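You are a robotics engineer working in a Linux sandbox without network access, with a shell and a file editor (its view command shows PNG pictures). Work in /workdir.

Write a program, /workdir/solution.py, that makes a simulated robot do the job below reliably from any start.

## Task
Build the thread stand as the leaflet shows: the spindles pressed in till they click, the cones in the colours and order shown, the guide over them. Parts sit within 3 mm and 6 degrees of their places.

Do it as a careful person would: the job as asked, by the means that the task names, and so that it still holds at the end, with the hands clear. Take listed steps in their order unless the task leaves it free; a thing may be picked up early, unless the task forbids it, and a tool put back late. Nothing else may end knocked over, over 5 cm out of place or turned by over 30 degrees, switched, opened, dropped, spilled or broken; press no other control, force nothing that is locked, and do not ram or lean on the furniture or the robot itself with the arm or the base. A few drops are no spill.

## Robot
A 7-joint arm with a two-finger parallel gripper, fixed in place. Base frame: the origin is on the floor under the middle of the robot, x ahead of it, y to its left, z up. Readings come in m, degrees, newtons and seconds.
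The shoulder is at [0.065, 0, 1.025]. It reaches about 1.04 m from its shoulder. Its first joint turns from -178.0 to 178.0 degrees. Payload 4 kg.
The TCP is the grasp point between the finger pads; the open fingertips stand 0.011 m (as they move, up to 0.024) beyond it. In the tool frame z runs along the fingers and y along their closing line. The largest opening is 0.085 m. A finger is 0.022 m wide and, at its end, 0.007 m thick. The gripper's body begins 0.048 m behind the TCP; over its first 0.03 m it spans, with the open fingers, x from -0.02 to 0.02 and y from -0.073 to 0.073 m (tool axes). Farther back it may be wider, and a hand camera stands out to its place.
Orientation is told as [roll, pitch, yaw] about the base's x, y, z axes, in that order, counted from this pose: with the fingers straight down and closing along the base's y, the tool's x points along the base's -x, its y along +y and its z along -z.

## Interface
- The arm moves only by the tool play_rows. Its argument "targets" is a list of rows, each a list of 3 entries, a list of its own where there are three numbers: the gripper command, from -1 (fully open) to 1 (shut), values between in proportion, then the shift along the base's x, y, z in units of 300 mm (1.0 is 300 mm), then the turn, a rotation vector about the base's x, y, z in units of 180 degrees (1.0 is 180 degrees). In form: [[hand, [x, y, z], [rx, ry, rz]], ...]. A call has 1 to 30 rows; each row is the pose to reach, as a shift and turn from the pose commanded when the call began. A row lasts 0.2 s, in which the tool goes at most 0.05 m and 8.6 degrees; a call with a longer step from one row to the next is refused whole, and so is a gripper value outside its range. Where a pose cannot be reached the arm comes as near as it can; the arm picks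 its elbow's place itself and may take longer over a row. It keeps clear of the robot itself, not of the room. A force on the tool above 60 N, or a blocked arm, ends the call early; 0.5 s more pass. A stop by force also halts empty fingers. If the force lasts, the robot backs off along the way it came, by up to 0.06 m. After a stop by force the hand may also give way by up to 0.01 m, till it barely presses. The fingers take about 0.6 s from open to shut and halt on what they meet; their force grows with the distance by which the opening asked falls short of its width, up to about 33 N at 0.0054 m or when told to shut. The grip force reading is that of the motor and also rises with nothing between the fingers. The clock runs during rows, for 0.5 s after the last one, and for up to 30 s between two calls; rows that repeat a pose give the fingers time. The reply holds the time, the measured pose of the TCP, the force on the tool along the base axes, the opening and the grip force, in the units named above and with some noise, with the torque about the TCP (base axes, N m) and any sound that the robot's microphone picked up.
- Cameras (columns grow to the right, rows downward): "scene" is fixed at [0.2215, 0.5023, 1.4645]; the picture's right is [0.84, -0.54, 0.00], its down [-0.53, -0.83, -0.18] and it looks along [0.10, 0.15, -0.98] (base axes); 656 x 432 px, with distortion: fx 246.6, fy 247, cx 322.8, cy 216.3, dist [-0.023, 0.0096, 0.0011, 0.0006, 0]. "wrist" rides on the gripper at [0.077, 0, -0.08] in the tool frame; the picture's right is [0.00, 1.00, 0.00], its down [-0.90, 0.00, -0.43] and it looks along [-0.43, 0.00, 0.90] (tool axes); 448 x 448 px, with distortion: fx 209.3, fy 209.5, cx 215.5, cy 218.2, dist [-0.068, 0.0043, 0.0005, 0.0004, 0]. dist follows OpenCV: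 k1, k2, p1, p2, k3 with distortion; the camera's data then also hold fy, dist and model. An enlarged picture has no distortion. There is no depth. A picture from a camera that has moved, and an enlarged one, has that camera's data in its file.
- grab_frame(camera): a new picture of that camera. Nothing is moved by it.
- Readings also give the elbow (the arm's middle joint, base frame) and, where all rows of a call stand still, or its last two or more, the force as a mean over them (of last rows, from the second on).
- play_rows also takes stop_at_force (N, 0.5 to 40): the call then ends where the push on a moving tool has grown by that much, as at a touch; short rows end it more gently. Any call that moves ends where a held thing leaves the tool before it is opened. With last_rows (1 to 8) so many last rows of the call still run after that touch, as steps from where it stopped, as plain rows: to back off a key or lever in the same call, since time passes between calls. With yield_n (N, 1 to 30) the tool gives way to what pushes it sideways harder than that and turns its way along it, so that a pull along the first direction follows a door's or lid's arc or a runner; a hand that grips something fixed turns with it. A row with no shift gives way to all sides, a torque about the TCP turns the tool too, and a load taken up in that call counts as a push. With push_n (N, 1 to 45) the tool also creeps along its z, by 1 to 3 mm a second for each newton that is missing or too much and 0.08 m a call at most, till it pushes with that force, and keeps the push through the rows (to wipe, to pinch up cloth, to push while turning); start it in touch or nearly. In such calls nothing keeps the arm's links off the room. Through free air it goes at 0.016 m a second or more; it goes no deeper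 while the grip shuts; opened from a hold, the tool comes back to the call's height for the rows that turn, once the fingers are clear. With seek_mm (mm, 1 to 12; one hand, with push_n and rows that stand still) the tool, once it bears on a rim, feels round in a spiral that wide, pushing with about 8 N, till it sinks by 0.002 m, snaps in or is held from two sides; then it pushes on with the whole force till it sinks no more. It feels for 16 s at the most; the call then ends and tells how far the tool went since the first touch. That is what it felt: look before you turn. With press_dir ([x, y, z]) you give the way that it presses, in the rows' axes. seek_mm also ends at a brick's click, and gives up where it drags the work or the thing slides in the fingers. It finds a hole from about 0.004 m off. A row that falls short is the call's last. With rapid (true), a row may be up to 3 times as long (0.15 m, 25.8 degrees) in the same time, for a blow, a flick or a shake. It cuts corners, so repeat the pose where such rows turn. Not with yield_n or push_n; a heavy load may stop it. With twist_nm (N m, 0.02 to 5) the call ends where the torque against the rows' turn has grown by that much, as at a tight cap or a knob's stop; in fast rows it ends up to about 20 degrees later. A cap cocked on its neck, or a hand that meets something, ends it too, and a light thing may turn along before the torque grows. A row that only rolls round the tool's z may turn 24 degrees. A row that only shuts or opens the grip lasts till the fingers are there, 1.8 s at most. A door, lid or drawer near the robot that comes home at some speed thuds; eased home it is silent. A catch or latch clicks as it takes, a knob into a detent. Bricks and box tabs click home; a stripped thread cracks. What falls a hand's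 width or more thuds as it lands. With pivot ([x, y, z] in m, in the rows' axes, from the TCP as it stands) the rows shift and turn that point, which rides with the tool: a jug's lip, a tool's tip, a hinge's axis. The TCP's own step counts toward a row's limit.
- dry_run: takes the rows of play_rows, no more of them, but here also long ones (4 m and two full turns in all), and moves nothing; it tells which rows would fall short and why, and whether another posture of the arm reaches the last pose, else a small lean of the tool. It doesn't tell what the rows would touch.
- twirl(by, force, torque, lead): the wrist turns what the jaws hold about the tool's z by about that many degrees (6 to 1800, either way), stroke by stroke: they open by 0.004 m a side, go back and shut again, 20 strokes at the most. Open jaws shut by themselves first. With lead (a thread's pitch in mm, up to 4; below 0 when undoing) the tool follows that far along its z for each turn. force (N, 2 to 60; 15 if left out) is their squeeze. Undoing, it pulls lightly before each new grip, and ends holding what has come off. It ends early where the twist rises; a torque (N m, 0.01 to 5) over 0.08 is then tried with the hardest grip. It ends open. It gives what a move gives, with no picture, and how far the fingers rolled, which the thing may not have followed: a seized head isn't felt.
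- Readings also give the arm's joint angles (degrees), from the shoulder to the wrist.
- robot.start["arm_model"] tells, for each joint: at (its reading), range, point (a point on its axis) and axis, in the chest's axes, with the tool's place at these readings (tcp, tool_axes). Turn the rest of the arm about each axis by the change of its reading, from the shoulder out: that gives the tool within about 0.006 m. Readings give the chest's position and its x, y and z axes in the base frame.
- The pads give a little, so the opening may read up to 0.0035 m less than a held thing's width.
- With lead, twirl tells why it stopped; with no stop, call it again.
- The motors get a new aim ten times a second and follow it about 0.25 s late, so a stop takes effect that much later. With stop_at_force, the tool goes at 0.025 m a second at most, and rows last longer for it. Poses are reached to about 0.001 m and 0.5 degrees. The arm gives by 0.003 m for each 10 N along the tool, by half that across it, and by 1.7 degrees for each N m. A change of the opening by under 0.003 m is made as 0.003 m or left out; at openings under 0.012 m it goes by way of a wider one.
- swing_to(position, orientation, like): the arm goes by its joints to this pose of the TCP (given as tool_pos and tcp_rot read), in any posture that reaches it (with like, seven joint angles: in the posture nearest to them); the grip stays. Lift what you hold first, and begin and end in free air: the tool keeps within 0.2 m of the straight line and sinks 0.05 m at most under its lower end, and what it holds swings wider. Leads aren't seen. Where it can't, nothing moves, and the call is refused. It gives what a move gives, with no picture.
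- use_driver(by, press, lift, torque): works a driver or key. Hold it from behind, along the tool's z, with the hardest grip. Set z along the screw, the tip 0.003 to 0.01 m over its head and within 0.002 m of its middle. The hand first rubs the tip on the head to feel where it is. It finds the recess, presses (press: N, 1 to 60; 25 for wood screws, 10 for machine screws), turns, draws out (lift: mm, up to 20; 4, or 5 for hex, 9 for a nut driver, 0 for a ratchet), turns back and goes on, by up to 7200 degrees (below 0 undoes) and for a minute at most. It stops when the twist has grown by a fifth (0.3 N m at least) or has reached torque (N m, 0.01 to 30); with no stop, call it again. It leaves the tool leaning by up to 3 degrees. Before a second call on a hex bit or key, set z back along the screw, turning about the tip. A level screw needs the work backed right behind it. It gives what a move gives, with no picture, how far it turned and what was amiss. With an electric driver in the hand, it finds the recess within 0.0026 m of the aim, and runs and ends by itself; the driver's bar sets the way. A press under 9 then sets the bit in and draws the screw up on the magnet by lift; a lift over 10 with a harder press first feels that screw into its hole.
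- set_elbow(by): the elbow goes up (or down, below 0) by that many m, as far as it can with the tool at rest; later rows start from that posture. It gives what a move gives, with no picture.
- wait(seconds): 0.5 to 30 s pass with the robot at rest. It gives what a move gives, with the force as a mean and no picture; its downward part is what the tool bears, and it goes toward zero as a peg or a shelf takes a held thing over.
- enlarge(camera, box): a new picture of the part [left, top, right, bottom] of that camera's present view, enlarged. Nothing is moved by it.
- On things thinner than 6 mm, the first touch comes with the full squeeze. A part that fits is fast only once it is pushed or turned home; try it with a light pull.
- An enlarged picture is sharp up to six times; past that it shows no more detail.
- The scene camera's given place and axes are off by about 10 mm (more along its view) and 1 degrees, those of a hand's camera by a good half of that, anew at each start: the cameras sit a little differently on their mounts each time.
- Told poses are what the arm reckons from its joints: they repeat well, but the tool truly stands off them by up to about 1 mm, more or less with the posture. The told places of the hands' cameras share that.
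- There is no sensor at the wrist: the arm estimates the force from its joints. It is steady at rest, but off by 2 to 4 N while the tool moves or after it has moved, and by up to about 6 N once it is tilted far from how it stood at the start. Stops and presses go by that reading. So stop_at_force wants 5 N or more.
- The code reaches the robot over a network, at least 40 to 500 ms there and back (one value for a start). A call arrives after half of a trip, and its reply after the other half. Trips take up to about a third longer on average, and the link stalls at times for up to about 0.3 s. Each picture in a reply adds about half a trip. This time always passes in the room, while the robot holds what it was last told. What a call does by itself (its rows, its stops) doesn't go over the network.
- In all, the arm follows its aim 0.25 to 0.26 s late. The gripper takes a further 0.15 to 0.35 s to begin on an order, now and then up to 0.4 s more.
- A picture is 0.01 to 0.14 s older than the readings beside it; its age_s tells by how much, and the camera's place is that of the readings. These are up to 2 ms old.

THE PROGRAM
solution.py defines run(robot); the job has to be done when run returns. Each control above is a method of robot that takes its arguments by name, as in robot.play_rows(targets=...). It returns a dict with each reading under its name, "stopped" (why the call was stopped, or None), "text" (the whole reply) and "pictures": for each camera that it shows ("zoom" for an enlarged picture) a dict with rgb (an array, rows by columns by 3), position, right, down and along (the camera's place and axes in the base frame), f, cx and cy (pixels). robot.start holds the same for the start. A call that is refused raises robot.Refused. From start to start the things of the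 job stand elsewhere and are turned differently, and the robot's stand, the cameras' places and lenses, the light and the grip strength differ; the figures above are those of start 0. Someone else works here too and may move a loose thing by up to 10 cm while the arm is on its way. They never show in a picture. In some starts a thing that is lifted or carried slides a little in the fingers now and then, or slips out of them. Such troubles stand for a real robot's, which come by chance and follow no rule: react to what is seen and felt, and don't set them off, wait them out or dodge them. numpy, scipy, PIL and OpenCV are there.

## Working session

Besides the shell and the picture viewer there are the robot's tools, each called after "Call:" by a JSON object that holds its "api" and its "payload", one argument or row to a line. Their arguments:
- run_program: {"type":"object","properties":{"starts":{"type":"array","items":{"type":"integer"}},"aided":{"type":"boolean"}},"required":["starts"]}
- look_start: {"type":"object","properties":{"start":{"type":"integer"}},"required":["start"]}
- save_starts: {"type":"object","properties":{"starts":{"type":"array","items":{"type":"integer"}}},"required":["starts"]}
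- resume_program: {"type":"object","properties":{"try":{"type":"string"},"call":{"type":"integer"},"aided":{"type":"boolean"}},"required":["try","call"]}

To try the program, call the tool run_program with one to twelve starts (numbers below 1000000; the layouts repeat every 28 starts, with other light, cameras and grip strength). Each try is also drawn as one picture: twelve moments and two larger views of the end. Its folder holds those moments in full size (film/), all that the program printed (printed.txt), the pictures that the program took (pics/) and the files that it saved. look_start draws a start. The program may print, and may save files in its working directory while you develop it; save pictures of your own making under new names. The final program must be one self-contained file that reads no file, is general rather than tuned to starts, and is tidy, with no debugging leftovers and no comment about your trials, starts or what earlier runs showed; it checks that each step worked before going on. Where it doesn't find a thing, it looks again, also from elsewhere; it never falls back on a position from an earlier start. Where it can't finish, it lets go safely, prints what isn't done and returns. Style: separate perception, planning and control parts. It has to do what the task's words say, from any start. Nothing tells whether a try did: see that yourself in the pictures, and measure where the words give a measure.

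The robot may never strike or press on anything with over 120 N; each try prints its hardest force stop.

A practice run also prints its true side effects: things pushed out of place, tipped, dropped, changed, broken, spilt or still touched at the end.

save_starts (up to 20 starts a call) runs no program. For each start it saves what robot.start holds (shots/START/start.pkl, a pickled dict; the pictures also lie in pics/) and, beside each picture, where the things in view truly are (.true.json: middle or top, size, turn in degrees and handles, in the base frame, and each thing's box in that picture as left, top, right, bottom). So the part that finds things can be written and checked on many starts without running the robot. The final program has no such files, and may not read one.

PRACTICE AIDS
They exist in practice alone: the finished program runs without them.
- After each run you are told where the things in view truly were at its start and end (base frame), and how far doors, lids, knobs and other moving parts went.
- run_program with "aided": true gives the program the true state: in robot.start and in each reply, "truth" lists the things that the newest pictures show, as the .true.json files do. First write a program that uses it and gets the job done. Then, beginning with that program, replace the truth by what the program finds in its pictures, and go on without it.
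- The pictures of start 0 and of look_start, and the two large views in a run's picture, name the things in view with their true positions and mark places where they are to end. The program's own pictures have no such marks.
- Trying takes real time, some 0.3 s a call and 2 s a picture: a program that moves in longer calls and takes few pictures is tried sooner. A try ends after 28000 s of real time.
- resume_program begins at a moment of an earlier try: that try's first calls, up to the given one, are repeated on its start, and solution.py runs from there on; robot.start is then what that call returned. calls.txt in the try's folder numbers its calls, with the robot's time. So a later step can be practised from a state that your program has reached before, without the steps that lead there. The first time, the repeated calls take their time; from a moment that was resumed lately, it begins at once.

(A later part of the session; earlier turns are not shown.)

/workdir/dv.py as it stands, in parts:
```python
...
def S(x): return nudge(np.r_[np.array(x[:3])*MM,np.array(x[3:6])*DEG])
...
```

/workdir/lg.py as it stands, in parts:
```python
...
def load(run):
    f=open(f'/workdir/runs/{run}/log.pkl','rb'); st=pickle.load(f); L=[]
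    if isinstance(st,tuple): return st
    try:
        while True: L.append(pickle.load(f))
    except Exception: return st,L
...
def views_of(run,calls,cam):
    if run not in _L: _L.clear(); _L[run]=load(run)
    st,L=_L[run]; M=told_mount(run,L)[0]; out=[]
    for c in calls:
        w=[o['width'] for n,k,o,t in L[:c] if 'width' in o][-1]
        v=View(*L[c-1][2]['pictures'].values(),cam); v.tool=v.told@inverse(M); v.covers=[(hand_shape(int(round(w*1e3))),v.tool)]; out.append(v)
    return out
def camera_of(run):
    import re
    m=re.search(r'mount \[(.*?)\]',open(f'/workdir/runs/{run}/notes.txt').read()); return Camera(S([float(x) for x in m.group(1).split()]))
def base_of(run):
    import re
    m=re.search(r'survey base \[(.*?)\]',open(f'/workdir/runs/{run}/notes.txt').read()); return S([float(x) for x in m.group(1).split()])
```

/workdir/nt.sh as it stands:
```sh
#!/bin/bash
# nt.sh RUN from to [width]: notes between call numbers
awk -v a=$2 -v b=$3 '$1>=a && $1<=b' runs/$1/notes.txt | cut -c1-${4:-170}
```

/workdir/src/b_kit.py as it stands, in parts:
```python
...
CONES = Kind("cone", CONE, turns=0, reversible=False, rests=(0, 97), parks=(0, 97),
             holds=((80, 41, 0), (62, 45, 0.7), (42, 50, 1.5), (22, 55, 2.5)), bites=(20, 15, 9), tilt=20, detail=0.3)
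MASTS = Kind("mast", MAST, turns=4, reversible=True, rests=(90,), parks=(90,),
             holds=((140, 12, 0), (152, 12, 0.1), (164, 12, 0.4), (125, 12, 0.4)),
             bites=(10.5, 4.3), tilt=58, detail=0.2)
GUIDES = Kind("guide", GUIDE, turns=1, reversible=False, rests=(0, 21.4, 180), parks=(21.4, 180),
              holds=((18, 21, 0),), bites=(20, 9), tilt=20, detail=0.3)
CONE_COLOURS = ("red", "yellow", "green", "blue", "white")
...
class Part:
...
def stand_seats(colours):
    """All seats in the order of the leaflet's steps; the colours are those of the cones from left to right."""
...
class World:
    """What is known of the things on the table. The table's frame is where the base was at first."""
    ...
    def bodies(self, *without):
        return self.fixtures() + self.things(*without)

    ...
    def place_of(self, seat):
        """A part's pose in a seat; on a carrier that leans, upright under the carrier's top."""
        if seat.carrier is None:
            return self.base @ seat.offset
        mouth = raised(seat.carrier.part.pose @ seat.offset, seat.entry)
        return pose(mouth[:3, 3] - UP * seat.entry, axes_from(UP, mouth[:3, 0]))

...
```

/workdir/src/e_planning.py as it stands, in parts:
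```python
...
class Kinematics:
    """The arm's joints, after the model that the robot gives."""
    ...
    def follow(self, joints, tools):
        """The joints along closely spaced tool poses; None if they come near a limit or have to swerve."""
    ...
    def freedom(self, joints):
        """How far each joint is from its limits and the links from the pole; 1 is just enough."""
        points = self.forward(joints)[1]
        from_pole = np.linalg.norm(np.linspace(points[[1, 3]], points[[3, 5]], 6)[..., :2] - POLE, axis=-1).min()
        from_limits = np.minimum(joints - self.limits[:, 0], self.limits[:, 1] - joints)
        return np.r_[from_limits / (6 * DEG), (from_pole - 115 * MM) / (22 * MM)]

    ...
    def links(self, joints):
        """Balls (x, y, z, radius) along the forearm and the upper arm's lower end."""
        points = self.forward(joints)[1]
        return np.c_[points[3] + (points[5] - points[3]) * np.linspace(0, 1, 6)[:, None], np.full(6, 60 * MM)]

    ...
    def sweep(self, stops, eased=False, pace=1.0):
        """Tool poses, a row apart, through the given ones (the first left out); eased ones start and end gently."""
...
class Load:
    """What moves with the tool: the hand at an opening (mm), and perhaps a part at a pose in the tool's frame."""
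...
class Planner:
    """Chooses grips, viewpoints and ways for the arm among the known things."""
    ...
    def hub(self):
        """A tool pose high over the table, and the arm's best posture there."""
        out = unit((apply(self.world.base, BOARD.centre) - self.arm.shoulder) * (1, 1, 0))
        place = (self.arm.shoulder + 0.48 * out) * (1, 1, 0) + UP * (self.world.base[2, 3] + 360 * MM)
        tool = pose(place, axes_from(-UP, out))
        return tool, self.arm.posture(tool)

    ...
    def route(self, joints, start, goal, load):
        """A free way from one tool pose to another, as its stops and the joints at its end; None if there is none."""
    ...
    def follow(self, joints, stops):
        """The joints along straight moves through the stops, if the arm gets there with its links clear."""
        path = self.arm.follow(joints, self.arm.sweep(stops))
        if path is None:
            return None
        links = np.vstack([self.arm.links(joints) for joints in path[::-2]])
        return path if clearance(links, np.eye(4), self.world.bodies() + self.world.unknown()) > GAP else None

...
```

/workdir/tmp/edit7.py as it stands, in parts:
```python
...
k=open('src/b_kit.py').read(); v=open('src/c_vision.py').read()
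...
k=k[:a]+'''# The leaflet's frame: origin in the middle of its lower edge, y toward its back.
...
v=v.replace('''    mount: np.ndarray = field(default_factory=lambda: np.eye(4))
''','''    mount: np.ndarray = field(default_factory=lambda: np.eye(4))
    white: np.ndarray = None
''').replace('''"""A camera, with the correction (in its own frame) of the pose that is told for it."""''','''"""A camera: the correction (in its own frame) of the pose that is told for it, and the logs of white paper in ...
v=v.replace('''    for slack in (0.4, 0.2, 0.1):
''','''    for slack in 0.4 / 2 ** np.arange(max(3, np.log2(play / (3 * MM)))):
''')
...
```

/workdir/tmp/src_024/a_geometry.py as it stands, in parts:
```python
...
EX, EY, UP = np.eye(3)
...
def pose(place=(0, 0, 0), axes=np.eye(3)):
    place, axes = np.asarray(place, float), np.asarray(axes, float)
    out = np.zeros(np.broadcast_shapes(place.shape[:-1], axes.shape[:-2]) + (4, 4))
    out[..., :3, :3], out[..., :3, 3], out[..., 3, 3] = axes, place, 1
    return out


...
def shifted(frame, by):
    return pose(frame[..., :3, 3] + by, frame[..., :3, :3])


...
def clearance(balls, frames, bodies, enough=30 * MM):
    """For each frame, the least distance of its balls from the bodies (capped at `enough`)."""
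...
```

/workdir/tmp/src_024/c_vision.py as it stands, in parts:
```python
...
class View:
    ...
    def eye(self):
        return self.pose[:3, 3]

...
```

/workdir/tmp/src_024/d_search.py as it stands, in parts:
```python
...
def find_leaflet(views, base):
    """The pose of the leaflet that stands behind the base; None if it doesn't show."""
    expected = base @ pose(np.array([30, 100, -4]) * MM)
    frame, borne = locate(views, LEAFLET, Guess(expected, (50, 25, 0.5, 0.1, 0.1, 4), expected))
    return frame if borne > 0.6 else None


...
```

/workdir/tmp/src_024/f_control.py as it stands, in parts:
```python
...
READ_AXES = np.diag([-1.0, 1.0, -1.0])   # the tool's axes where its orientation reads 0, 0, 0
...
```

Call:
{"api": "run_program", "payload": {
  "starts": [0,168,196,224,174,177,195,190],
  "aided": true
}}

```text
start 0: the program ran to its end; ended at 757 s after 363 calls; force stops 0; side effects: none; picture: runs/025_start0/film.png
truly, at the start (base frame, m): cone holder middle [0.295, 0.337, 0.77], turned 129.0 degrees; white thread cone middle [-0.003, 0.714, 0.805], turned 73.0 degrees; cone holder middle [0.404, 0.177, 0.766], turned 115.0 degrees; red thread cone middle [0.219, 0.862, 0.761], turned -59.0 degrees; cone holder middle [0.389, 0.372, 0.77], turned -45.0 degrees; yellow thread cone middle [-0.07, 0.632, 0.805], turned 146.0 degrees; cone holder middle [0.451, 0.31, 0.77], turned -45.0 degrees; blue thread cone middle [0.115, 0.705, 0.805], turned -19.0 degrees; mast middle [0.222, 0.505, 0.764], turned -132.0 degrees; thread guide middle [0.169, 0.452, 0.77], turned -45.0 degrees; spindle middle [0.437, 0.458, 0.805], turned -45.0 degrees; spindle middle [0.467, 0.428, 0.805], turned -45.0 degrees; spindle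 middle [0.498, 0.398, 0.805], turned -45.0 degrees; spindle middle [0.528, 0.367, 0.805], turned -45.0 degrees; green thread cone middle [0.065, 0.766, 0.805], turned -45.0 degrees; thread stand job board middle [0.232, 0.515, 0.758], turned -45.0 degrees
truly, at the end (base frame, m): cone holder middle [0.303, 0.534, 0.788], turned 173.0 degrees; white thread cone middle [0.197, 0.638, 0.827], turned 75.0 degrees; cone holder middle [0.25, 0.586, 0.788], turned 72.0 degrees; red thread cone middle [0.25, 0.586, 0.827], turned -9.0 degrees; cone holder middle [0.198, 0.638, 0.788], turned -15.0 degrees; yellow thread cone middle [0.302, 0.533, 0.827], turned 144.0 degrees; cone holder middle [0.355, 0.482, 0.788], turned -47.0 degrees; blue thread cone middle [0.355, 0.481, 0.827], turned -19.0 degrees; mast middle [0.312, 0.595, 0.888], turned 135.0 degrees; thread guide middle [0.292, 0.575, 1.001], turned -45.0 degrees; spindle middle [0.355, 0.481, 0.81], turned -45.0 degrees; spindle middle [0.302, 0.533, 0.81], turned -45.0 degrees; spindle middle [0.25, 0.586, 0.81], turned -46.0 degrees; spindle middle [0.198, 0.638, 0.81], turned -45.0 degrees; thread stand job board middle [0.232, 0.515, 0.758], turned -45.0 degrees; thread stand base middle [0.287, 0.57, 0.773], turned -45.0 degrees
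The thread stand is built.
calls 363 real 3190 cpu 301 MB 275

start 168: the program ran to its end; ended at 788 s after 363 calls; force stops 0; side effects: none; picture: runs/025_start168/film.png
truly, at the start (base frame, m): cone holder middle [0.295, 0.337, 0.77], turned 129.0 degrees; white thread cone middle [-0.003, 0.714, 0.805], turned 73.0 degrees; cone holder middle [0.404, 0.177, 0.766], turned 115.0 degrees; red thread cone middle [0.219, 0.862, 0.761], turned -59.0 degrees; cone holder middle [0.389, 0.372, 0.77], turned -45.0 degrees; yellow thread cone middle [-0.07, 0.632, 0.805], turned 146.0 degrees; cone holder middle [0.451, 0.31, 0.77], turned -45.0 degrees; blue thread cone middle [0.115, 0.705, 0.805], turned -19.0 degrees; mast middle [0.222, 0.505, 0.764], turned -132.0 degrees; thread guide middle [0.169, 0.452, 0.77], turned -45.0 degrees; spindle middle [0.437, 0.458, 0.805], turned -45.0 degrees; spindle middle [0.467, 0.428, 0.805], turned -45.0 degrees; spindle middle [0.498, 0.398, 0.805], turned -45.0 degrees; spindle middle [0.528, 0.367, 0.805], turned -45.0 degrees; thread stand job board middle [0.232, 0.515, 0.758], turned -45.0 degrees; thread stand base middle [0.287, 0.57, 0.773], turned -45.0 degrees
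truly, at the end (base frame, m): cone holder middle [0.302, 0.534, 0.788], turned 174.0 degrees; white thread cone middle [0.198, 0.637, 0.827], turned 64.0 degrees; cone holder middle [0.25, 0.586, 0.788], turned 71.0 degrees; red thread cone middle [0.25, 0.585, 0.827], turned 59.0 degrees; cone holder middle [0.198, 0.638, 0.788], turned -14.0 degrees; yellow thread cone middle [0.303, 0.533, 0.827], turned 143.0 degrees; cone holder middle [0.355, 0.481, 0.788], turned -54.0 degrees; blue thread cone middle [0.355, 0.481, 0.827], turned -18.0 degrees; mast middle [0.312, 0.595, 0.888], turned 45.0 degrees; thread guide middle [0.292, 0.575, 1.001], turned -45.0 degrees; spindle middle [0.355, 0.481, 0.81], turned -45.0 degrees; spindle middle [0.302, 0.533, 0.81], turned -45.0 degrees; spindle middle [0.25, 0.585, 0.81], turned -45.0 degrees; spindle middle [0.198, 0.638, 0.81], turned -46.0 degrees; thread stand job board middle [0.232, 0.515, 0.758], turned -45.0 degrees; thread stand base middle [0.287, 0.57, 0.773], turned -45.0 degrees
The thread stand is built.
calls 363 real 3278 cpu 334 MB 272

start 196: the program ran to its end; ended at 694 s after 341 calls; force stops 0; side effects: none; picture: runs/025_start196/film.png
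truly, at the start (base frame, m): cone holder middle [0.295, 0.337, 0.77], turned 129.0 degrees; white thread cone middle [-0.003, 0.714, 0.805], turned 73.0 degrees; cone holder middle [0.404, 0.177, 0.766], turned 115.0 degrees; red thread cone middle [0.219, 0.862, 0.761], turned -59.0 degrees; cone holder middle [0.389, 0.372, 0.77], turned -45.0 degrees; yellow thread cone middle [-0.07, 0.632, 0.805], turned 146.0 degrees; cone holder middle [0.451, 0.31, 0.77], turned -45.0 degrees; blue thread cone middle [0.115, 0.705, 0.805], turned -19.0 degrees; mast middle [0.222, 0.505, 0.764], turned -132.0 degrees; thread guide middle [0.169, 0.452, 0.77], turned -45.0 degrees; spindle middle [0.437, 0.458, 0.805], turned -45.0 degrees; spindle middle [0.467, 0.428, 0.805], turned -45.0 degrees; spindle middle [0.498, 0.398, 0.805], turned -45.0 degrees; spindle middle [0.528, 0.367, 0.805], turned -45.0 degrees
truly, at the end (base frame, m): cone holder middle [0.302, 0.534, 0.788], turned 174.0 degrees; white thread cone middle [0.197, 0.638, 0.827], turned 69.0 degrees; cone holder middle [0.25, 0.586, 0.788], turned 70.0 degrees; red thread cone middle [0.25, 0.585, 0.827], turned 5.0 degrees; cone holder middle [0.197, 0.638, 0.788], turned -17.0 degrees; yellow thread cone middle [0.303, 0.533, 0.827], turned 144.0 degrees; cone holder middle [0.355, 0.481, 0.788], turned -51.0 degrees; blue thread cone middle [0.355, 0.481, 0.827], turned -19.0 degrees; mast middle [0.313, 0.597, 0.888], turned 46.0 degrees; thread guide middle [0.169, 0.452, 0.77], turned -45.0 degrees; thread stand base middle [0.287, 0.57, 0.773], turned -45.0 degrees; thread stand job board middle [0.232, 0.515, 0.758], turned -45.0 degrees; thread stand leaflet middle [0.42, 0.698, 0.873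], turned -44.0 degrees; green thread cone middle [0.065, 0.766, 0.805], turned -45.0 degrees
Setback: there is no free way for the arm
Setback: the arm can't get clear of the work
Setback: the arm can't get clear of the work
Setback: the arm can't get clear of the work
Setback: the arm can't get clear of the work
Setback: the arm can't get clear of the work
Setback: the arm can't get clear of the work
Setback: the arm can't get clear of the work
Setback: the arm can't get clear of the work
Setback: the arm can't get clear of the work
Setback: the arm can't get clear of the work
Setback: the arm can't get clear of the work
Setback: the arm can't get clear of the work
Setback: the arm can't get clear of the work
Setback: the arm can't get clear of the work
Setback: the arm can't get clear of the work
Setback: the arm can't get clear of the work
Setback: the arm can't get clear of the work
Setback: the arm can't get clear of the work
Setback: the arm can't get clear of the work
Setback: the arm can't get clear of the work
Setback: the arm can't get clear of the work
Setback: the arm can't get clear of the work
Setback: the arm can't get clear of the work
Setback: the arm can't get clear of the work
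Setback: the arm can't get clear of the work
Setback: the arm can't get clear of the work
Setback: the arm can't get clear of the work
Setback: the arm can't get clear of the work
Setback: the arm can't get clear of the work
Setback: the arm can't get clear of the work
Setback: the arm can't get clear of the work
Setback: the arm can't get clear of the work
Setback: the arm can't get clear of the work
Setback: the arm can't get clear of the work
Setback: the arm can't get clear of the work
Setback: the arm can't get clear of the work
Setback: the arm can't get clear of the work
Setback: the arm can't get clear of the work
Setback: the arm can't get clear of the work
The hand may not be clear of the work.
Not in place: teal guide.
calls 341 real 2933 cpu 346 MB 276

start 224: the program ran to its end; ended at 864 s after 399 calls; force stops 0; side effects: none; picture: runs/025_start224/film.png
truly, at the start (base frame, m): cone holder middle [0.295, 0.337, 0.77], turned 129.0 degrees; white thread cone middle [-0.003, 0.714, 0.805], turned 73.0 degrees; cone holder middle [0.404, 0.177, 0.766], turned 115.0 degrees; red thread cone middle [0.219, 0.862, 0.761], turned -59.0 degrees; cone holder middle [0.389, 0.372, 0.77], turned -45.0 degrees; yellow thread cone middle [-0.07, 0.632, 0.805], turned 146.0 degrees; cone holder middle [0.451, 0.31, 0.77], turned -45.0 degrees; blue thread cone middle [0.115, 0.705, 0.805], turned -19.0 degrees; mast middle [0.222, 0.505, 0.764], turned -132.0 degrees; thread guide middle [0.169, 0.452, 0.77], turned -45.0 degrees; spindle middle [0.437, 0.458, 0.805], turned -45.0 degrees; spindle middle [0.467, 0.428, 0.805], turned -45.0 degrees; spindle middle [0.498, 0.398, 0.805], turned -45.0 degrees; spindle middle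 [0.528, 0.367, 0.805], turned -45.0 degrees; thread stand job board middle [0.232, 0.515, 0.758], turned -45.0 degrees; thread stand base middle [0.287, 0.57, 0.773], turned -45.0 degrees
truly, at the end (base frame, m): cone holder middle [0.303, 0.534, 0.788], turned 173.0 degrees; white thread cone middle [0.197, 0.638, 0.827], turned 74.0 degrees; cone holder middle [0.251, 0.586, 0.788], turned 71.0 degrees; red thread cone middle [0.25, 0.586, 0.827], turned 58.0 degrees; cone holder middle [0.197, 0.638, 0.788], turned -17.0 degrees; yellow thread cone middle [0.303, 0.533, 0.827], turned 141.0 degrees; cone holder middle [0.355, 0.481, 0.788], turned -43.0 degrees; blue thread cone middle [0.354, 0.48, 0.827], turned -17.0 degrees; mast middle [0.312, 0.595, 0.888], turned 45.0 degrees; thread guide middle [0.292, 0.575, 1.001], turned -45.0 degrees; spindle middle [0.355, 0.481, 0.81], turned -45.0 degrees; spindle middle [0.302, 0.533, 0.81], turned -45.0 degrees; spindle middle [0.25, 0.586, 0.81], turned -45.0 degrees; spindle middle [0.198, 0.638, 0.81], turned -45.0 degrees; thread stand job board middle [0.232, 0.515, 0.758], turned -45.0 degrees; thread stand base middle [0.287, 0.57, 0.773], turned -45.0 degrees
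Setback: there is no place to leave the part
Setback: there is no place to leave the part
Setback: there is no place to leave the part
Setback: there is no place to leave the part
Setback: there is no place to leave the part
Setback: there is no place to leave the part
The thread stand is built.
calls 399 real 3842 cpu 631 MB 277

start 174: the program ran to its end; ended at 672 s after 367 calls; force stops 0; side effects: none; picture: runs/025_start174/film.png
truly, at the start (base frame, m): cone holder middle [0.365, 0.322, 0.77], turned -176.0 degrees; white thread cone middle [0.021, 0.639, 0.805], turned -147.0 degrees; cone holder middle [0.463, 0.181, 0.768], turned -22.0 degrees; red thread cone middle [0.259, 0.883, 0.761], turned -44.0 degrees; cone holder middle [0.459, 0.372, 0.77], turned -45.0 degrees; yellow thread cone middle [0.09, 0.6, 0.805], turned -45.0 degrees; cone holder middle [0.542, 0.308, 0.77], turned 169.0 degrees; blue thread cone middle [0.162, 0.693, 0.805], turned -128.0 degrees; mast middle [0.293, 0.505, 0.764], turned -132.0 degrees; thread guide middle [0.223, 0.441, 0.757], turned 136.0 degrees; spindle middle [0.508, 0.458, 0.805], turned -45.0 degrees; spindle middle [0.538, 0.428, 0.805], turned -45.0 degrees; spindle middle [0.568, 0.398, 0.805], turned -45.0 degrees; spindle middle [0.599, 0.367, 0.805], turned -45.0 degrees; thread stand job board middle [0.302, 0.515, 0.758], turned -45.0 degrees; thread stand base middle [0.358, 0.57, 0.773], turned -45.0 degrees
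truly, at the end (base frame, m): cone holder middle [0.374, 0.534, 0.788], turned -133.0 degrees; white thread cone middle [0.268, 0.638, 0.827], turned -146.0 degrees; cone holder middle [0.321, 0.585, 0.788], turned -36.0 degrees; red thread cone middle [0.321, 0.585, 0.827], turned -45.0 degrees; cone holder middle [0.425, 0.482, 0.788], turned -45.0 degrees; yellow thread cone middle [0.373, 0.533, 0.827], turned -46.0 degrees; cone holder middle [0.268, 0.638, 0.788], turned -160.0 degrees; blue thread cone middle [0.425, 0.481, 0.827], turned -128.0 degrees; mast middle [0.382, 0.595, 0.888], turned 45.0 degrees; thread guide middle [0.363, 0.575, 1.001], turned -45.0 degrees; spindle middle [0.425, 0.481, 0.81], turned -45.0 degrees; spindle middle [0.373, 0.533, 0.81], turned -45.0 degrees; spindle middle [0.321, 0.586, 0.81], turned -45.0 degrees; thread stand job board middle [0.302, 0.515, 0.758], turned -45.0 degrees; thread stand base middle [0.358, 0.57, 0.773], turned -45.0 degrees; thread stand leaflet middle [0.484, 0.696, 0.873], turned -45.0 degrees
Setback: there is no free way for the arm
The thread stand is built.
calls 367 real 2785 cpu 195 MB 275

start 177: the program ran to its end; ended at 681 s after 343 calls; force stops 0; side effects: none; picture: runs/025_start177/film.png
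truly, at the start (base frame, m): cone holder middle [0.409, 0.262, 0.77], turned 81.0 degrees; white thread cone middle [0.097, 0.656, 0.805], turned -45.0 degrees; cone holder middle [0.486, 0.204, 0.77], turned -45.0 degrees; red thread cone middle [0.301, 0.842, 0.761], turned 120.0 degrees; cone holder middle [0.495, 0.337, 0.77], turned -45.0 degrees; yellow thread cone middle [0.091, 0.561, 0.805], turned -36.0 degrees; cone holder middle [0.678, 0.377, 0.765], turned -96.0 degrees; blue thread cone middle [0.177, 0.622, 0.805], turned 42.0 degrees; mast middle [0.328, 0.47, 0.764], turned -132.0 degrees; thread guide middle [0.275, 0.416, 0.77], turned -45.0 degrees; spindle middle [0.543, 0.423, 0.805], turned -45.0 degrees; spindle middle [0.573, 0.393, 0.805], turned -45.0 degrees; spindle middle [0.604, 0.362, 0.805], turned -45.0 degrees; spindle middle [0.634, 0.332, 0.805], turned -45.0 degrees; thread stand job board middle [0.338, 0.48, 0.758], turned -45.0 degrees; thread stand base middle [0.393, 0.535, 0.773], turned -45.0 degrees
truly, at the end (base frame, m): cone holder middle [0.408, 0.499, 0.788], turned 139.0 degrees; white thread cone middle [0.304, 0.603, 0.827], turned -45.0 degrees; cone holder middle [0.356, 0.55, 0.788], turned 16.0 degrees; red thread cone middle [0.357, 0.55, 0.827], turned -153.0 degrees; cone holder middle [0.461, 0.446, 0.788], turned -43.0 degrees; yellow thread cone middle [0.408, 0.498, 0.827], turned -41.0 degrees; cone holder middle [0.303, 0.603, 0.788], turned -94.0 degrees; blue thread cone middle [0.461, 0.445, 0.827], turned 49.0 degrees; mast middle [0.418, 0.56, 0.888], turned 45.0 degrees; thread guide middle [0.398, 0.54, 1.001], turned -45.0 degrees; spindle middle [0.461, 0.446, 0.81], turned -45.0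 degrees; spindle middle [0.408, 0.498, 0.81], turned -45.0 degrees; spindle middle [0.356, 0.55, 0.81], turned -37.0 degrees; spindle middle [0.304, 0.603, 0.81], turned -45.0 degrees; thread stand job board middle [0.338, 0.48, 0.758], turned -45.0 degrees; thread stand base middle [0.393, 0.535, 0.773], turned -45.0 degrees
The thread stand is built.
calls 343 real 2887 cpu 232 MB 274

start 195: the program ran to its end; ended at 789 s after 359 calls; force stops 0; side effects: none; picture: runs/025_start195/film.png
truly, at the start (base frame, m): cone holder middle [0.32, 0.26, 0.77], turned -38.0 degrees; white thread cone middle [0.001, 0.692, 0.805], turned -33.0 degrees; cone holder middle [0.416, 0.204, 0.77], turned -45.0 degrees; red thread cone middle [0.237, 0.822, 0.761], turned -68.0 degrees; cone holder middle [0.406, 0.318, 0.77], turned -80.0 degrees; yellow thread cone middle [0.049, 0.522, 0.805], turned -128.0 degrees; cone holder middle [0.523, 0.256, 0.77], turned 0.0 degrees; blue thread cone middle [0.096, 0.615, 0.805], turned -149.0 degrees; mast middle [0.257, 0.47, 0.764], turned -133.0 degrees; thread guide middle [0.224, 0.417, 0.757], turned 133.0 degrees; spindle middle [0.472, 0.423, 0.805], turned -45.0 degrees; spindle middle [0.503, 0.392, 0.805], turned -45.0 degrees; spindle middle [0.533, 0.362, 0.805], turned -45.0 degrees; spindle middle [0.564, 0.332, 0.805], turned -45.0 degrees; thread stand job board middle [0.267, 0.479, 0.758], turned -45.0 degrees; thread stand base middle [0.322, 0.535, 0.773], turned -45.0 degrees
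truly, at the end (base frame, m): cone holder middle [0.338, 0.498, 0.788], turned 45.0 degrees; white thread cone middle [0.233, 0.602, 0.827], turned -36.0 degrees; cone holder middle [0.285, 0.55, 0.788], turned -96.0 degrees; red thread cone middle [0.286, 0.55, 0.827], turned 109.0 degrees; cone holder middle [0.234, 0.603, 0.788], turned -75.0 degrees; yellow thread cone middle [0.339, 0.498, 0.827], turned -138.0 degrees; cone holder middle [0.391, 0.446, 0.788], turned 1.0 degrees; blue thread cone middle [0.39, 0.446, 0.827], turned -153.0 degrees; mast middle [0.347, 0.56, 0.888], turned 135.0 degrees; thread guide middle [0.327, 0.54, 1.001], turned -45.0 degrees; spindle middle [0.338, 0.498, 0.81], turned -45.0 degrees; spindle middle [0.286, 0.55, 0.81], turned -45.0 degrees; spindle middle [0.233, 0.603, 0.81], turned -45.0 degrees; thread stand job board middle [0.267, 0.479, 0.758], turned -45.0 degrees; thread stand base middle [0.322, 0.535, 0.773], turned -45.0 degrees; thread stand leaflet middle [0.456, 0.66, 0.873], turned -45.0 degrees
The thread stand is built.
calls 359 real 3261 cpu 309 MB 272

start 190: the program ran to its end; ended at 535 s after 323 calls; force stops 0; side effects: none; picture: runs/025_start190/film.png
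truly, at the start (base frame, m): cone holder middle [0.702, 0.036, 0.77], turned -11.0 degrees; white thread cone middle [0.741, -0.462, 0.805], turned 105.0 degrees; cone holder middle [0.704, 0.208, 0.766], turned 130.0 degrees; red thread cone middle [0.453, -0.44, 0.795], turned 83.0 degrees; cone holder middle [0.587, 0.099, 0.77], turned -54.0 degrees; yellow thread cone middle [0.738, -0.38, 0.805], turned -169.0 degrees; cone holder middle [0.59, 0.213, 0.766], turned -24.0 degrees; blue thread cone middle [0.57, -0.36, 0.805], turned 40.0 degrees; mast middle [0.636, -0.15, 0.764], turned 3.0 degrees; thread guide middle [0.711, -0.15, 0.77], turned 90.0 degrees; spindle middle [0.517, 0.035, 0.805], turned 90.0 degrees; spindle middle [0.517, 0.078, 0.805], turned 90.0 degrees; spindle middle [0.517, 0.121, 0.805], turned 90.0 degrees; spindle middle [0.517, 0.164, 0.805], turned 90.0 degrees; thread stand leaflet middle [0.364, -0.088, 0.873], turned 90.0 degrees; thread stand base middle [0.544, -0.15, 0.773], turned 90.0 degrees
truly, at the end (base frame, m): cone holder middle [0.559, -0.039, 0.788], turned -15.0 degrees; white thread cone middle [0.558, -0.261, 0.827], turned 148.0 degrees; cone holder middle [0.559, -0.262, 0.788], turned 128.0 degrees; red thread cone middle [0.558, -0.187, 0.827], turned 90.0 degrees; cone holder middle [0.56, -0.113, 0.788], turned -22.0 degrees; yellow thread cone middle [0.559, -0.113, 0.827], turned 158.0 degrees; cone holder middle [0.56, -0.187, 0.788], turned -24.0 degrees; blue thread cone middle [0.558, -0.038, 0.827], turned 44.0 degrees; mast middle [0.509, -0.15, 0.888], turned -90.0 degrees; thread guide middle [0.537, -0.15, 1.001], turned 90.0 degrees; spindle middle [0.559, -0.039, 0.81], turned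 90.0 degrees; spindle middle [0.559, -0.113, 0.81], turned 90.0 degrees; spindle middle [0.559, -0.187, 0.81], turned 90.0 degrees; thread stand leaflet middle [0.364, -0.088, 0.873], turned 90.0 degrees; thread stand base middle [0.544, -0.15, 0.773], turned 90.0 degrees; thread stand job board middle [0.622, -0.15, 0.758], turned 90.0 degrees
The thread stand is built.
calls 323 real 2152 cpu 97 MB 275
```

```bash
cd /workdir && ./nt.sh 025_start196 300 345 220 | head -50; echo; grep -n "plan\|SETBACK" runs/025_start224/notes.txt | cut -c1-220 | sed -n 8,40p; echo; grep -n -B6 -A6 "SETBACK" runs/025_start174/notes.txt | cut -c1-220 | head -40
```

```text
 302   locate_in_hand cone 0.86 d[-0.1 -0.0 -0.2 -0.0 0.1 0.0]
 302   locate_in_hand cone 0.86 d[-0.1 -0.0 -0.2 -0.0 0.1 0.0]
 302   locate_in_hand cone 0.87 d[-0.1 -0.1 -0.3 -0.0 0.1 0.0]
 302 measure_load 0.1 w41.2
 302   track_base base 0.00 d[0.0 0.0 0.0 -0.0 0.0 -0.0]
 307   locate_in_hand cone 0.90 d[-0.1 -0.0 -0.2 -0.0 0.1 0.0]
 307   locate_in_hand cone 0.89 d[-0.1 -0.0 -0.3 -0.0 0.1 0.0]
 307   locate_in_hand cone 0.89 d[-0.2 -0.0 -0.4 -0.0 0.1 0.0]
 307 measure_load 0.1 w41.2
 307   locate_mouth spindle 0.83 d[-0.1 -0.1 -0.3 0.0 0.2 -0.0]
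 309 lower off [0.7 0.2 0.5 0.4 -0.2 -0.1] F [ 0.4 -4.7  3.8]  stopped in row 12: t
 309 insert off [0.7 0.2 0.5 0.4 -0.2 -0.1] F [ 0.4 -4.7  3.8] 
 312   locate_seated cone 0.94 d[0.7 -0.1 -0.1 -0.3 -0.1 -0.0]
 312   locate_seated cone 0.94 d[0.6 0.0 0.0 -0.2 -0.1 0.0]
 312   sits red cone [0.6 0.0 0.0 -0.2 -0.1 0.0] True
 312 deliver done
 314 repose [ 48.  29. -45.  64.  20.  94. -15.]
 318   track_base base 0.92 d[0.2 0.1 0.1 -0.0 0.0 0.2]
 318   locate_seated cone 0.92 d[-0.1 -0.9 -1.4 -0.2 -0.0 -0.0]
 318   locate_seated cone 0.91 d[-0.2 -0.7 -0.8 -0.0 0.1 0.0]
 318   sits white cone [-0.3 -0.8 -0.8 -0.1 0.1 -0.0] True
 318   locate_seated cone 0.93 d[0.6 -0.7 -0.3 -0.3 -0.1 -0.2]
 318   locate_seated cone 0.94 d[0.6 -0.3 -0.2 -0.1 -0.1 -0.0]
 318   sits red cone [0.5 -0.4 -0.2 -0.2 -0.0 0.0] True
 318   locate_seated cone 0.92 d[0.0 -0.5 -1.0 -0.3 -0.0 -0.0]
 318   locate_seated cone 0.92 d[0.1 -0.4 -0.6 -0.1 -0.0 -0.0]
 318   sits yellow cone [0.0 -0.5 -0.6 -0.2 -0.0 -0.0] True
 318   locate_seated cone 0.89 d[-0.7 -0.6 -0.3 -0.3 0.1 -0.0]
 318   locate_seated cone 0.89 d[-0.5 -0.4 -0.2 -0.1 0.0 -0.0]
 318   sits blue cone [-0.6 -0.5 -0.2 -0.2 0.0 -0.0] True
 318 inspect ok
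 318 plan white mast c5.0 o25 take[40.4 -100.8 30.5 -175.3 0.0 40.7] leave[-0.0 22.1 178.0 -88.0 -88.0 -55.0] 
 322   relocate mast 0.83 d[0.6 0.7 0.5 1.9 -1.3 0.2]
 322   relocate mast 0.80 d[0.1 0.0 -0.0 0.0 0.0 -0.0]
 326   locate_gripped mast 0.82 d[0.2 -0.6 0.2 0.1 -0.3 -0.1]
 327 take width 12.0
 331   locate_in_hand mast 0.85 d[0.1 0.1 0.2 -0.1 0.0 -0.1]
 331   locate_in_hand mast 0.83 d[0.1 0.1 0.6 -0.1 0.9 -0.1]
 331   locate_in_hand mast 0.81 d[1.3 0.2 0.9 -0.0 0.4 -0.2]
 331 measure_load 0.4 w12.0
 331   track_base base 0.76 d[-0.2 1.3 -0.5 -0.0 -0.0 0.1]
 336   locate_in_hand mast 0.79 d[0.0 -0.0 0.0 -0.0 0.0 -0.6]
 336   locate_in_hand mast 0.78 d[0.0 0.0 0.1 -0.0 0.0 -0.6]
 336   locate_in_hand mast 0.78 d[0.2 -0.1 0.2 -0.0 0.1 -0.9]
 336 measure_load 0.3 w12.0
 336   track_base base 0.85 d[-0.4 -1.6 0.4 0.0 -0.0 -0.0]
 338 lower off [0.9 0.7 0.8 0.0 0.2 0.0] F [-0.4 -4.5  3.9]  stopped in row 8: th
 338 insert off [0.9 0.7 0.8 0.0 0.2 0.0] F [-0.4 -4.5  3.9] 
 341   locate_seated mast 0.82 d[0.2 -0.5 0.9 -0.4 0.1 0.0]
 341   sits white mast [0.2 -0.5 0.9 -0.4 0.1 0.0] True

139: 165 plan black cone holder c1.4 o20 take[165.9 -161.5 30.6 -158.7 -42.7 -48.4] leave[36.9 -21.5 49.5 -107.9 -107.9 -32.9] 
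158: 186 plan white cone c0.0 o20 take[-304.5 -106.3 90.2 -65.5 -147.4 -11.5] leave[-108.4 -17.6 113.3 -61.7 -148.9 -10.8] 
178: 207 plan blue cone c0.1 o20 take[-214.6 -28.6 88.5 -66.0 -147.2 -11.6] leave[113.5 -17.6 112.9 -81.0 -140.3 -14.2] 
198: 228 plan yellow cone c0.1 o20 take[-293.0 -210.6 90.5 -41.5 -155.0 -7.3] leave[40.3 -16.5 112.1 -41.5 -155.0 -7.3] 
218: 249 plan red cone c20.6 o25 take[-266.7 116.8 26.6 -121.2 -85.1 -21.4] leave[204.0 -134.3 41.2 166.0 4.8 49.1] PARK
222: 257 deliver SETBACK there is no place to leave the part
223: 258 deliver SETBACK there is no place to leave the part
224: 259 deliver SETBACK there is no place to leave the part
225: 260 deliver SETBACK there is no place to leave the part
226: 261 deliver SETBACK there is no place to leave the part
227: 262 deliver SETBACK there is no place to leave the part
232: 272 plan red cone c22.2 o25 take[-273.9 122.7 25.9 -119.9 -87.1 -20.3] leave[205.3 -132.5 40.9 160.6 8.2 41.5] PARK
244: 288 plan red cone c21.6 o20 take[-271.6 128.0 23.2 -123.0 -81.6 -22.9] leave[-204.1 -164.1 33.2 -3.9 -146.7 9.2] PARK
256: 305 plan red cone c8.3 o20 take[-250.3 -162.9 30.8 -2.3 170.5 11.0] leave[300.3 -70.4 62.3 -35.9 -86.8 -34.6] PARK
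268: 322 plan red cone c0.2 o20 take[295.6 -65.1 89.2 -61.7 -148.8 -10.8] leave[-33.7 -16.2 111.4 -41.6 -155.0 -7.3] 
303: 349 plan white mast c5.2 o25 take[40.2 -100.5 30.5 175.3 0.6 -40.6] leave[-0.0 22.1 178.0 -88.0 -88.0 -55.0] 
323: 372 plan teal guide c2.5 o20 take[0.2 -145.4 35.3 -116.2 -116.5 -20.4] leave[0.3 34.6 268.0 -116.9 -115.9 -20.5] 

102- 129 take width 33.2
103- 132   locate_in_hand cone holder 0.82 d[0.0 0.0 -0.2 0.0 0.1 -0.0]
104- 132   locate_in_hand cone holder 0.82 d[0.0 0.0 -0.3 0.0 0.1 -0.0]
105- 132   locate_in_hand cone holder 0.82 d[0.1 0.0 -0.3 0.0 0.1 -0.0]
106- 132 measure_load 0.2 w33.2
107- 132   track_base base 0.86 d[0.5 0.2 0.4 0.0 -0.0 0.0]
108: 134 deliver SETBACK there is no free way for the arm
109- 138   locate_in_hand cone holder 0.84 d[0.0 -0.0 -0.2 0.0 0.1 0.0]
110- 138   locate_in_hand cone holder 0.85 d[0.0 -0.0 -0.3 0.0 0.2 0.0]
111- 138   locate_in_hand cone holder 0.85 d[0.0 -0.0 -0.3 0.0 0.2 0.0]
112- 138 measure_load 0.1 w33.2
113- 138   track_base base 0.85 d[-0.4 0.2 0.7 0.0 0.0 0.0]
114- 143   locate_in_hand cone holder 0.87 d[0.0 -0.0 -0.2 0.0 0.1 0.0]
```

View /workdir/runs/025_start196/film.png

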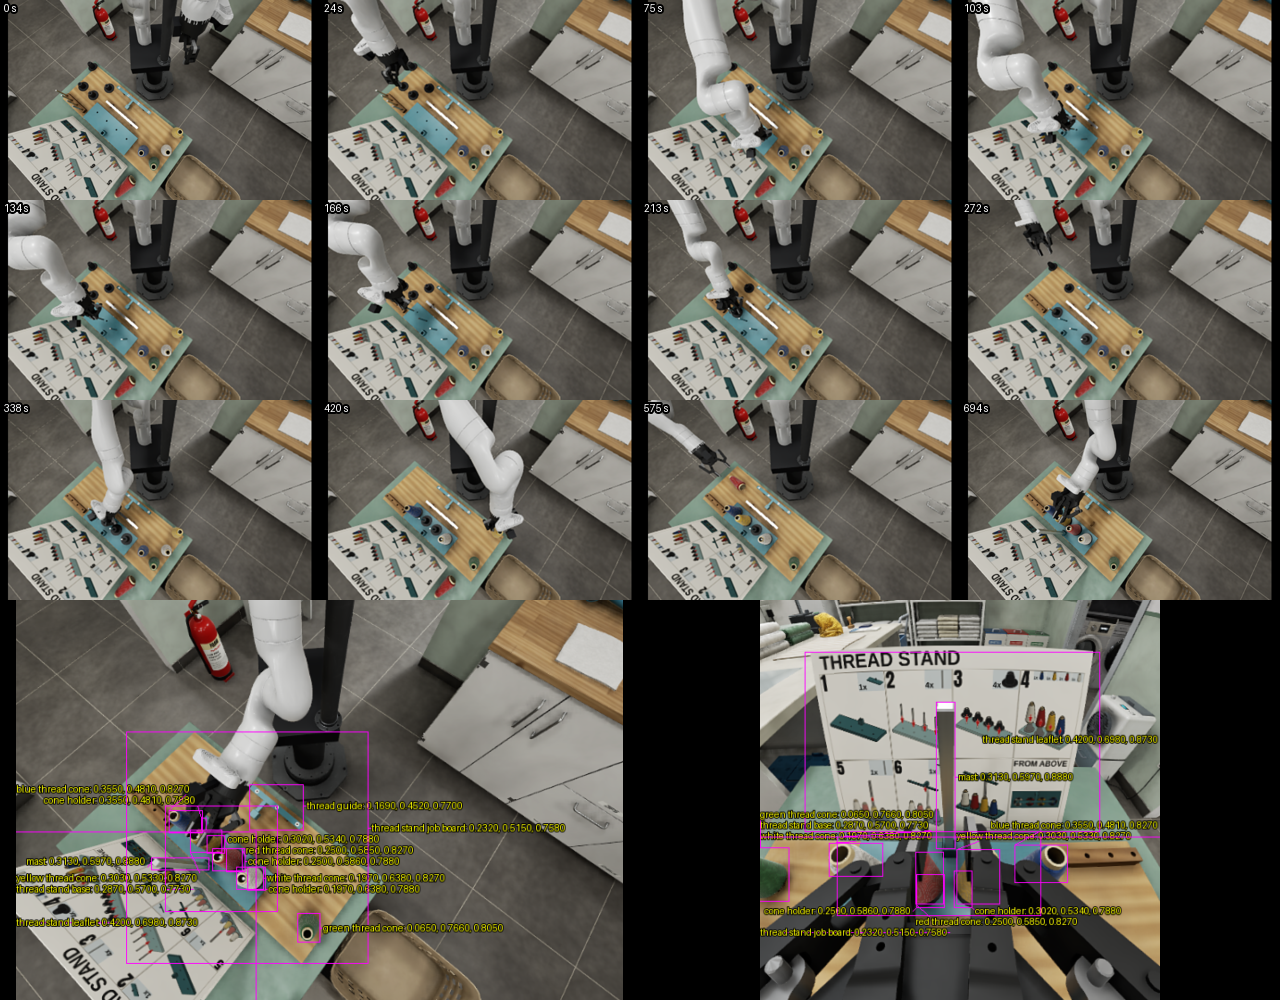

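```bash
cd /workdir && ./nt.sh 025_start196 341 345 220 | head; ./py lg.py 025_start196 328 341 | cut -c1-260; cat tmp/k7.py; cat tmp/k1.py | head -60
```

```text
 341   locate_seated mast 0.82 d[0.2 -0.5 0.9 -0.4 0.1 0.0]
 341   sits white mast [0.2 -0.5 0.9 -0.4 0.1 0.0] True
 341 deliver done
 341 repose SETBACK the arm can't get clear of the work
 341 plan SETBACK the arm can't get clear of the work
 341 repose SETBACK the arm can't get clear of the work
 341 plan SETBACK the arm can't get clear of the work
 341 repose SETBACK the arm can't get clear of the work
 341 plan SETBACK the arm can't get clear of the work
 341 repose SETBACK the arm can't get clear of the work
328 play_ t677.0 r2792 30 [ 53.5 104.1 252.9]  p [ 297.6  574.9 1077.1] e [-0.4  0.4 -0.8] [ 0.3 -0.   0.3] F [ 0. -4.  4.] w12.0  
329 play_ t679.1 r2800 7 [  4.3   9.8 -77. ]  p [ 302.2  584.6 1000.7] e [-0.1  0.2 -0.2] [ 0.1 -0.1 -0.1] F [ 0. -5.  2.] w12.0  
330 grab_frame r2802
331 enlarge r2804
332 play_ t682.2 r2814 3 [  8.6  10.2 -31.7]  p [310.5 594.8 969.2] e [-0.3  0.2  0.1] [0.  0.  0.2] F [ 0. -6.  3.] w12.0  
333 enlarge r2815
334 play_ t683.8 r2820 3 [ -0.5 -15.6  13.9]  p [310.7 578.9 982.9] e [ 0.3 -0.1 -0.1] [-0.  -0.   0.2] F [ 0. -3.  1.] w12.0  
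335 enlarge r2822
336 grab_frame r2824
337 play_ t687.3 r2837 3 [ -9.1   5.7 -21.5]  p [300.6 584.7 961.4] e [-0.7 -0.  -0.1] [-0.  -0.   0.3] F [ 0. -4.  1.] w12.0  
338 play_ t690.6 r2861 8 [  0.7   0.2 -50. ] {'stop_at_force': 7} p [302.  585.5 928.1] e [ 0.   0.6 16.6] [ 0.1 -0.   0.2] F [-0. -4.  4.] w12.0  stopped in row 8: 
339 play_ t693.1 r2885 7 [-44.2 -45.   30.4]  p [257.4 539.6 958.5] e [-0.4 -0.9  0. ] [ 0. -0.  0.] F [ 1. -4.  3.] w25.2  
340 grab_frame r2886
341 enlarge r2887
from k1 import *
st,w,P=world_at(sys.argv[1],int(sys.argv[2])); red=[p for p in w.loose() if p.colour=='red'][0]
hub,q=P.hub()
for _ in range(4):
    t0=time.time()
    for n,way in enumerate(P.options([red],w.next_seats())):
        if P.rehearse(q,hub,way): break
    else: print('FAIL'); break
    print('n%d c%.1f g%.1f w%d o%d'%(n,way.cost,way.grip.cost,way.grip.width,way.opening),fmt(inverse(w.base)@way.take),'->',fmt(inverse(w.base)@w.place_of(way.seat)),'rise %.0f'%(way.seat.rise/MM),'%.0fs'%(time.time()-t0),flush=True)
    red.pose=w.place_of(way.seat); P.parked+=1
    if way.seat in w.seats: break
from lg import *
import re
def world_at(run,call):
    st,L=load(run); txt=open(f'/workdir/runs/{run}/notes.txt').read()
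    line=[l for l in txt.splitlines() if l[:4].strip()==str(call) and ' search ' in l][-1]
    base=base_of(run); ts=[t for n,k,o,_ in L[:14] for t in o.get('truth',[]) if 'leaflet' in t['name']]
    cam=camera_of(run); vs=views_of(run,[i+1 for i,(n,k,o,_) in enumerate(L[:14]) if n=='grab_frame' and k['camera']=='wrist'][1:],cam)
    w=World(base,base,find_leaflet(vs,base)); w.seats=stand_seats(['white','red','yellow','blue'])
    K={'m':MASTS,'g':GUIDES,'c':CONES}; C={c[:3]:c for c in CONE_COLOURS+('teal',)}
    for c,k,v in re.findall(r'(\w\w\w)(\w)\[(.*?)\]',line): w.parts.append(Part(K[k],C[c],base@S([float(x) for x in v.split()])))
    for s in w.seats[:12]:
        if s.colour!='red': s.part=Part(s.kind,s.colour,w.place_of(s)); s.pressed=True; w.parts.append(s.part)
    return st,w,Planner(Kinematics(st),w)
if __name__=='__main__':
    st,w,P=world_at(sys.argv[1],int(sys.argv[2])); red=[p for p in w.loose() if p.colour=='red'][0]
    print('leaflet',fmt(inverse(w.base)@w.leaflet),'reach',np.linalg.norm(red.middle-P.arm.shoulder))
    rows=[]
    for g in grips_for(CONES):
        for c,t,o in P.takings(g,red,Seat.rise)[:1]:
            rows.append((g.cost+c,g.cost,c,float(P.arm.strain(t)),g.width,o,angle_between(g.tool[:3,2],-UP)/DEG,g.tool[2,3]/MM,angle_between(t[:3,2],-UP)/DEG,clearance(Load(g.width+o).balls,t,w.things(red))/MM,clearance(Load(g.width+o).balls,t,w.fixtures())/MM))
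    print('sum grip take strain width open tilt height lean room fix')
    for r in sorted(rows)[:14]: print(' '.join('%6.1f'%x for x in r))
```

```bash
cd /workdir && cat lg.py; cat > tmp/m1.py <<'E'
from lg import *
import re
def world_now(run,call):
    """world from the truth known up to a call"""
    st,L=load(run); base=base_of(run); cam=camera_of(run)
    vs=views_of(run,[i+1 for i,(n,k,o,_) in enumerate(L[:14]) if n=='grab_frame' and k['camera']=='wrist'][1:],cam)
    w=World(base,base,find_leaflet(vs,base)); w.seats=stand_seats(['white','red','yellow','blue'])
    line=[l for l in open(f'/workdir/runs/{run}/notes.txt') if ' survey ' in l][-1]
    K={'m':MASTS,'g':GUIDES,'c':CONES}; C={c[:3]:c for c in CONE_COLOURS+('teal',)}
    loose=[Part(K[k],C[c],base@S([float(x) for x in v.split()])) for c,k,v in re.findall(r'(\w\w\w)(\w)\[(.*?)\]',line) if c in C and k in K]
    o=[o for n,k,o,_ in L[:call] if 'joint angles' in o][-1]
    tool=pose(o['tool_pos'],Rotation.from_euler('xyz',o['tcp_rot'],degrees=True).as_matrix()@READ_AXES)
    return st,w,loose,np.radians(o['joint angles']),tool
def seat(w,n):
    for s in w.seats[:n]: s.part=Part(s.kind,s.colour,w.place_of(s)); s.pressed=True; w.parts.append(s.part)
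if __name__=='__main__':
    st,w,loose,q,tool=world_now('025_start196',341); seat(w,13); w.parts+=[p for p in loose if p.colour in('teal','green')]
    P=Planner(Kinematics(st),w); K=P.arm; hub,qh=P.hub()
    print(np.degrees(q).round(1),K.freedom(q).round(2)); print('aloft',clearance(Load(85).balls,tool,w.bodies(),.2))
    print('links',clearance(K.links(q),np.eye(4),w.bodies()))
    for h in (.01,.03,.06,.1,.16):
        path=K.follow(q,K.sweep([tool,shifted(tool,UP*h)])); print(h,None if path is None else K.freedom(path[-1]).round(2))
    print('route',P.route(q,tool,hub,Load(25)) is not None)
    for n in (327,328,329,332,334,337,338,339):
        _,_,_,q,t=world_now('025_start196',n); print(n,np.degrees(q).round(0),K.freedom(q).round(2))
E
./py tmp/m1.py
```

```text
from dv import *
from g_job import *
def load(run):
    f=open(f'/workdir/runs/{run}/log.pkl','rb'); st=pickle.load(f); L=[]
    if isinstance(st,tuple): return st
    try:
        while True: L.append(pickle.load(f))
    except Exception: return st,L
def tool_of(o): return pose(o['tool_pos'],Rotation.from_euler('xyz',o['tcp_rot'],degrees=True).as_matrix()@READ_AXES)
if __name__=='__main__':
    st,L=load(sys.argv[1]); a,b=int(sys.argv[2]),int(sys.argv[3]); aim=tool_of(st)
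    for i,(n,kw,o,t) in enumerate(L,1):
        if n=='play_rows':
            h,d,r=kw['targets'][-1]; aim=pose(aim[:3,3]+np.array(d)*.3,turn(np.array(r)*np.pi)@aim[:3,:3])
        if a<=i<=b:
            if 'tool_pos' in o:
                T=tool_of(o)
                print(i,n[:5],'t%.1f'%o['time_s'],'r%.0f'%t,len(kw.get('targets',[])),(np.array(kw['targets'][-1][1])*300).round(1) if n=='play_rows' else '',{k:v for k,v in kw.items() if k not in('targets','position','orientation','like')} or '','p',(T[:3,3]/MM).round(1),'e',((T-aim)[:3,3]/MM).round(1),(turn_between(aim,T)/DEG).round(1),'F',np.round(o['wrist_force'],0),'w%.1f'%(o['width']*1e3),o.get('heard') or '',(o['stopped'] or '')[:int(sys.argv[4]) if len(sys.argv)>4 else 18])
            else: print(i,n,'r%.0f'%t)
        if 'tool_pos' in o and (o['stopped'] or n=='swing_to'): aim=tool_of(o)
def state(run,call):
    d=pickle.load(open(f'/workdir/tmp/state_{run}_{call}.pkl','rb'))
    w=World(d['board'],d['base'],d['leaflet'],[Part(BYNAME[k],c,T) for k,c,T in d['parts']]); w.seats=stand_seats(d['order'])
    for s,i in zip(w.seats,d['seated']): s.part=None if i is None else w.parts[i]
    return d,w,Planner(Kinematics(d['start']),w)
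_T={}
def told_mount(run,L):
    if run not in _T:
        P=[]
        for n,k,o,t in L:
            if 'tool_pos' in o: last=tool_of(o)
            if n in('grab_frame','enlarge') and k['camera']=='wrist' and P is not None and 'last' in dir():
                p=list(o['pictures'].values())[0]; u,_,v=np.linalg.svd(np.column_stack([p['right'],p['down'],p['along']])); P.append((last,pose(p['position'],u@v)))
        _T[run]=reconcile(*np.swapaxes(P,0,1))
    return _T[run]
_L={}
def views_of(run,calls,cam):
    if run not in _L: _L.clear(); _L[run]=load(run)
    st,L=_L[run]; M=told_mount(run,L)[0]; out=[]
    for c in calls:
        w=[o['width'] for n,k,o,t in L[:c] if 'width' in o][-1]
        v=View(*L[c-1][2]['pictures'].values(),cam); v.tool=v.told@inverse(M); v.covers=[(hand_shape(int(round(w*1e3))),v.tool)]; out.append(v)
    return out
def camera_of(run):
    import re
    m=re.search(r'mount \[(.*?)\]',open(f'/workdir/runs/{run}/notes.txt').read()); return Camera(S([float(x) for x in m.group(1).split()]))
def base_of(run):
    import re
    m=re.search(r'survey base \[(.*?)\]',open(f'/workdir/runs/{run}/notes.txt').read()); return S([float(x) for x in m.group(1).split()])
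[  92.4   31.6    3.9  126.   125.5   47.9 -161. ] [13.77 15.73 28.52  3.17  8.25 11.52  2.33  0.8 ]
aloft 0.06271476562906936
links 0.03
0.01 [13.71 16.   28.45  3.23  8.51 11.72  2.7   0.71]
0.03 None
0.06 None
0.1 None
0.16 None
route False
327 [ 45.  41. -13. 101. -29.  38. -77.] [21.73 14.17 27.03  7.38 24.4  13.1  16.38  4.1 ]
328 [  93.   19.   13.  111.  100.   29. -127.] [13.72 17.77 27.07  5.68 12.47 14.7   8.05  0.73]
329 [  91.   30.   10.  115.  121.   36. -150.] [14.03 16.05 27.48  4.98  9.   13.45  4.23  0.97]
332 [  88.   34.    8.  114.  127.   38. -155.] [14.55 15.28 27.88  5.1   8.03 13.1   3.28  1.29]
334 [  88.   31.    9.  117.  127.   38. -155.] [14.43 15.78 27.67  4.7   8.   13.25  3.33  1.24]
337 [  88.   34.    7.  117.  129.   40. -158.] [14.47 15.28 28.    4.65  7.73 12.75  2.82  1.23]
338 [  87.   39.    6.  118.  133.   44. -164.] [14.63 14.48 28.17  4.52  7.   12.08  1.82  1.38]
339 [  92.   32.    4.  126.  126.   48. -161.] [13.77 15.73 28.52  3.17  8.25 11.52  2.33  0.8 ]
```

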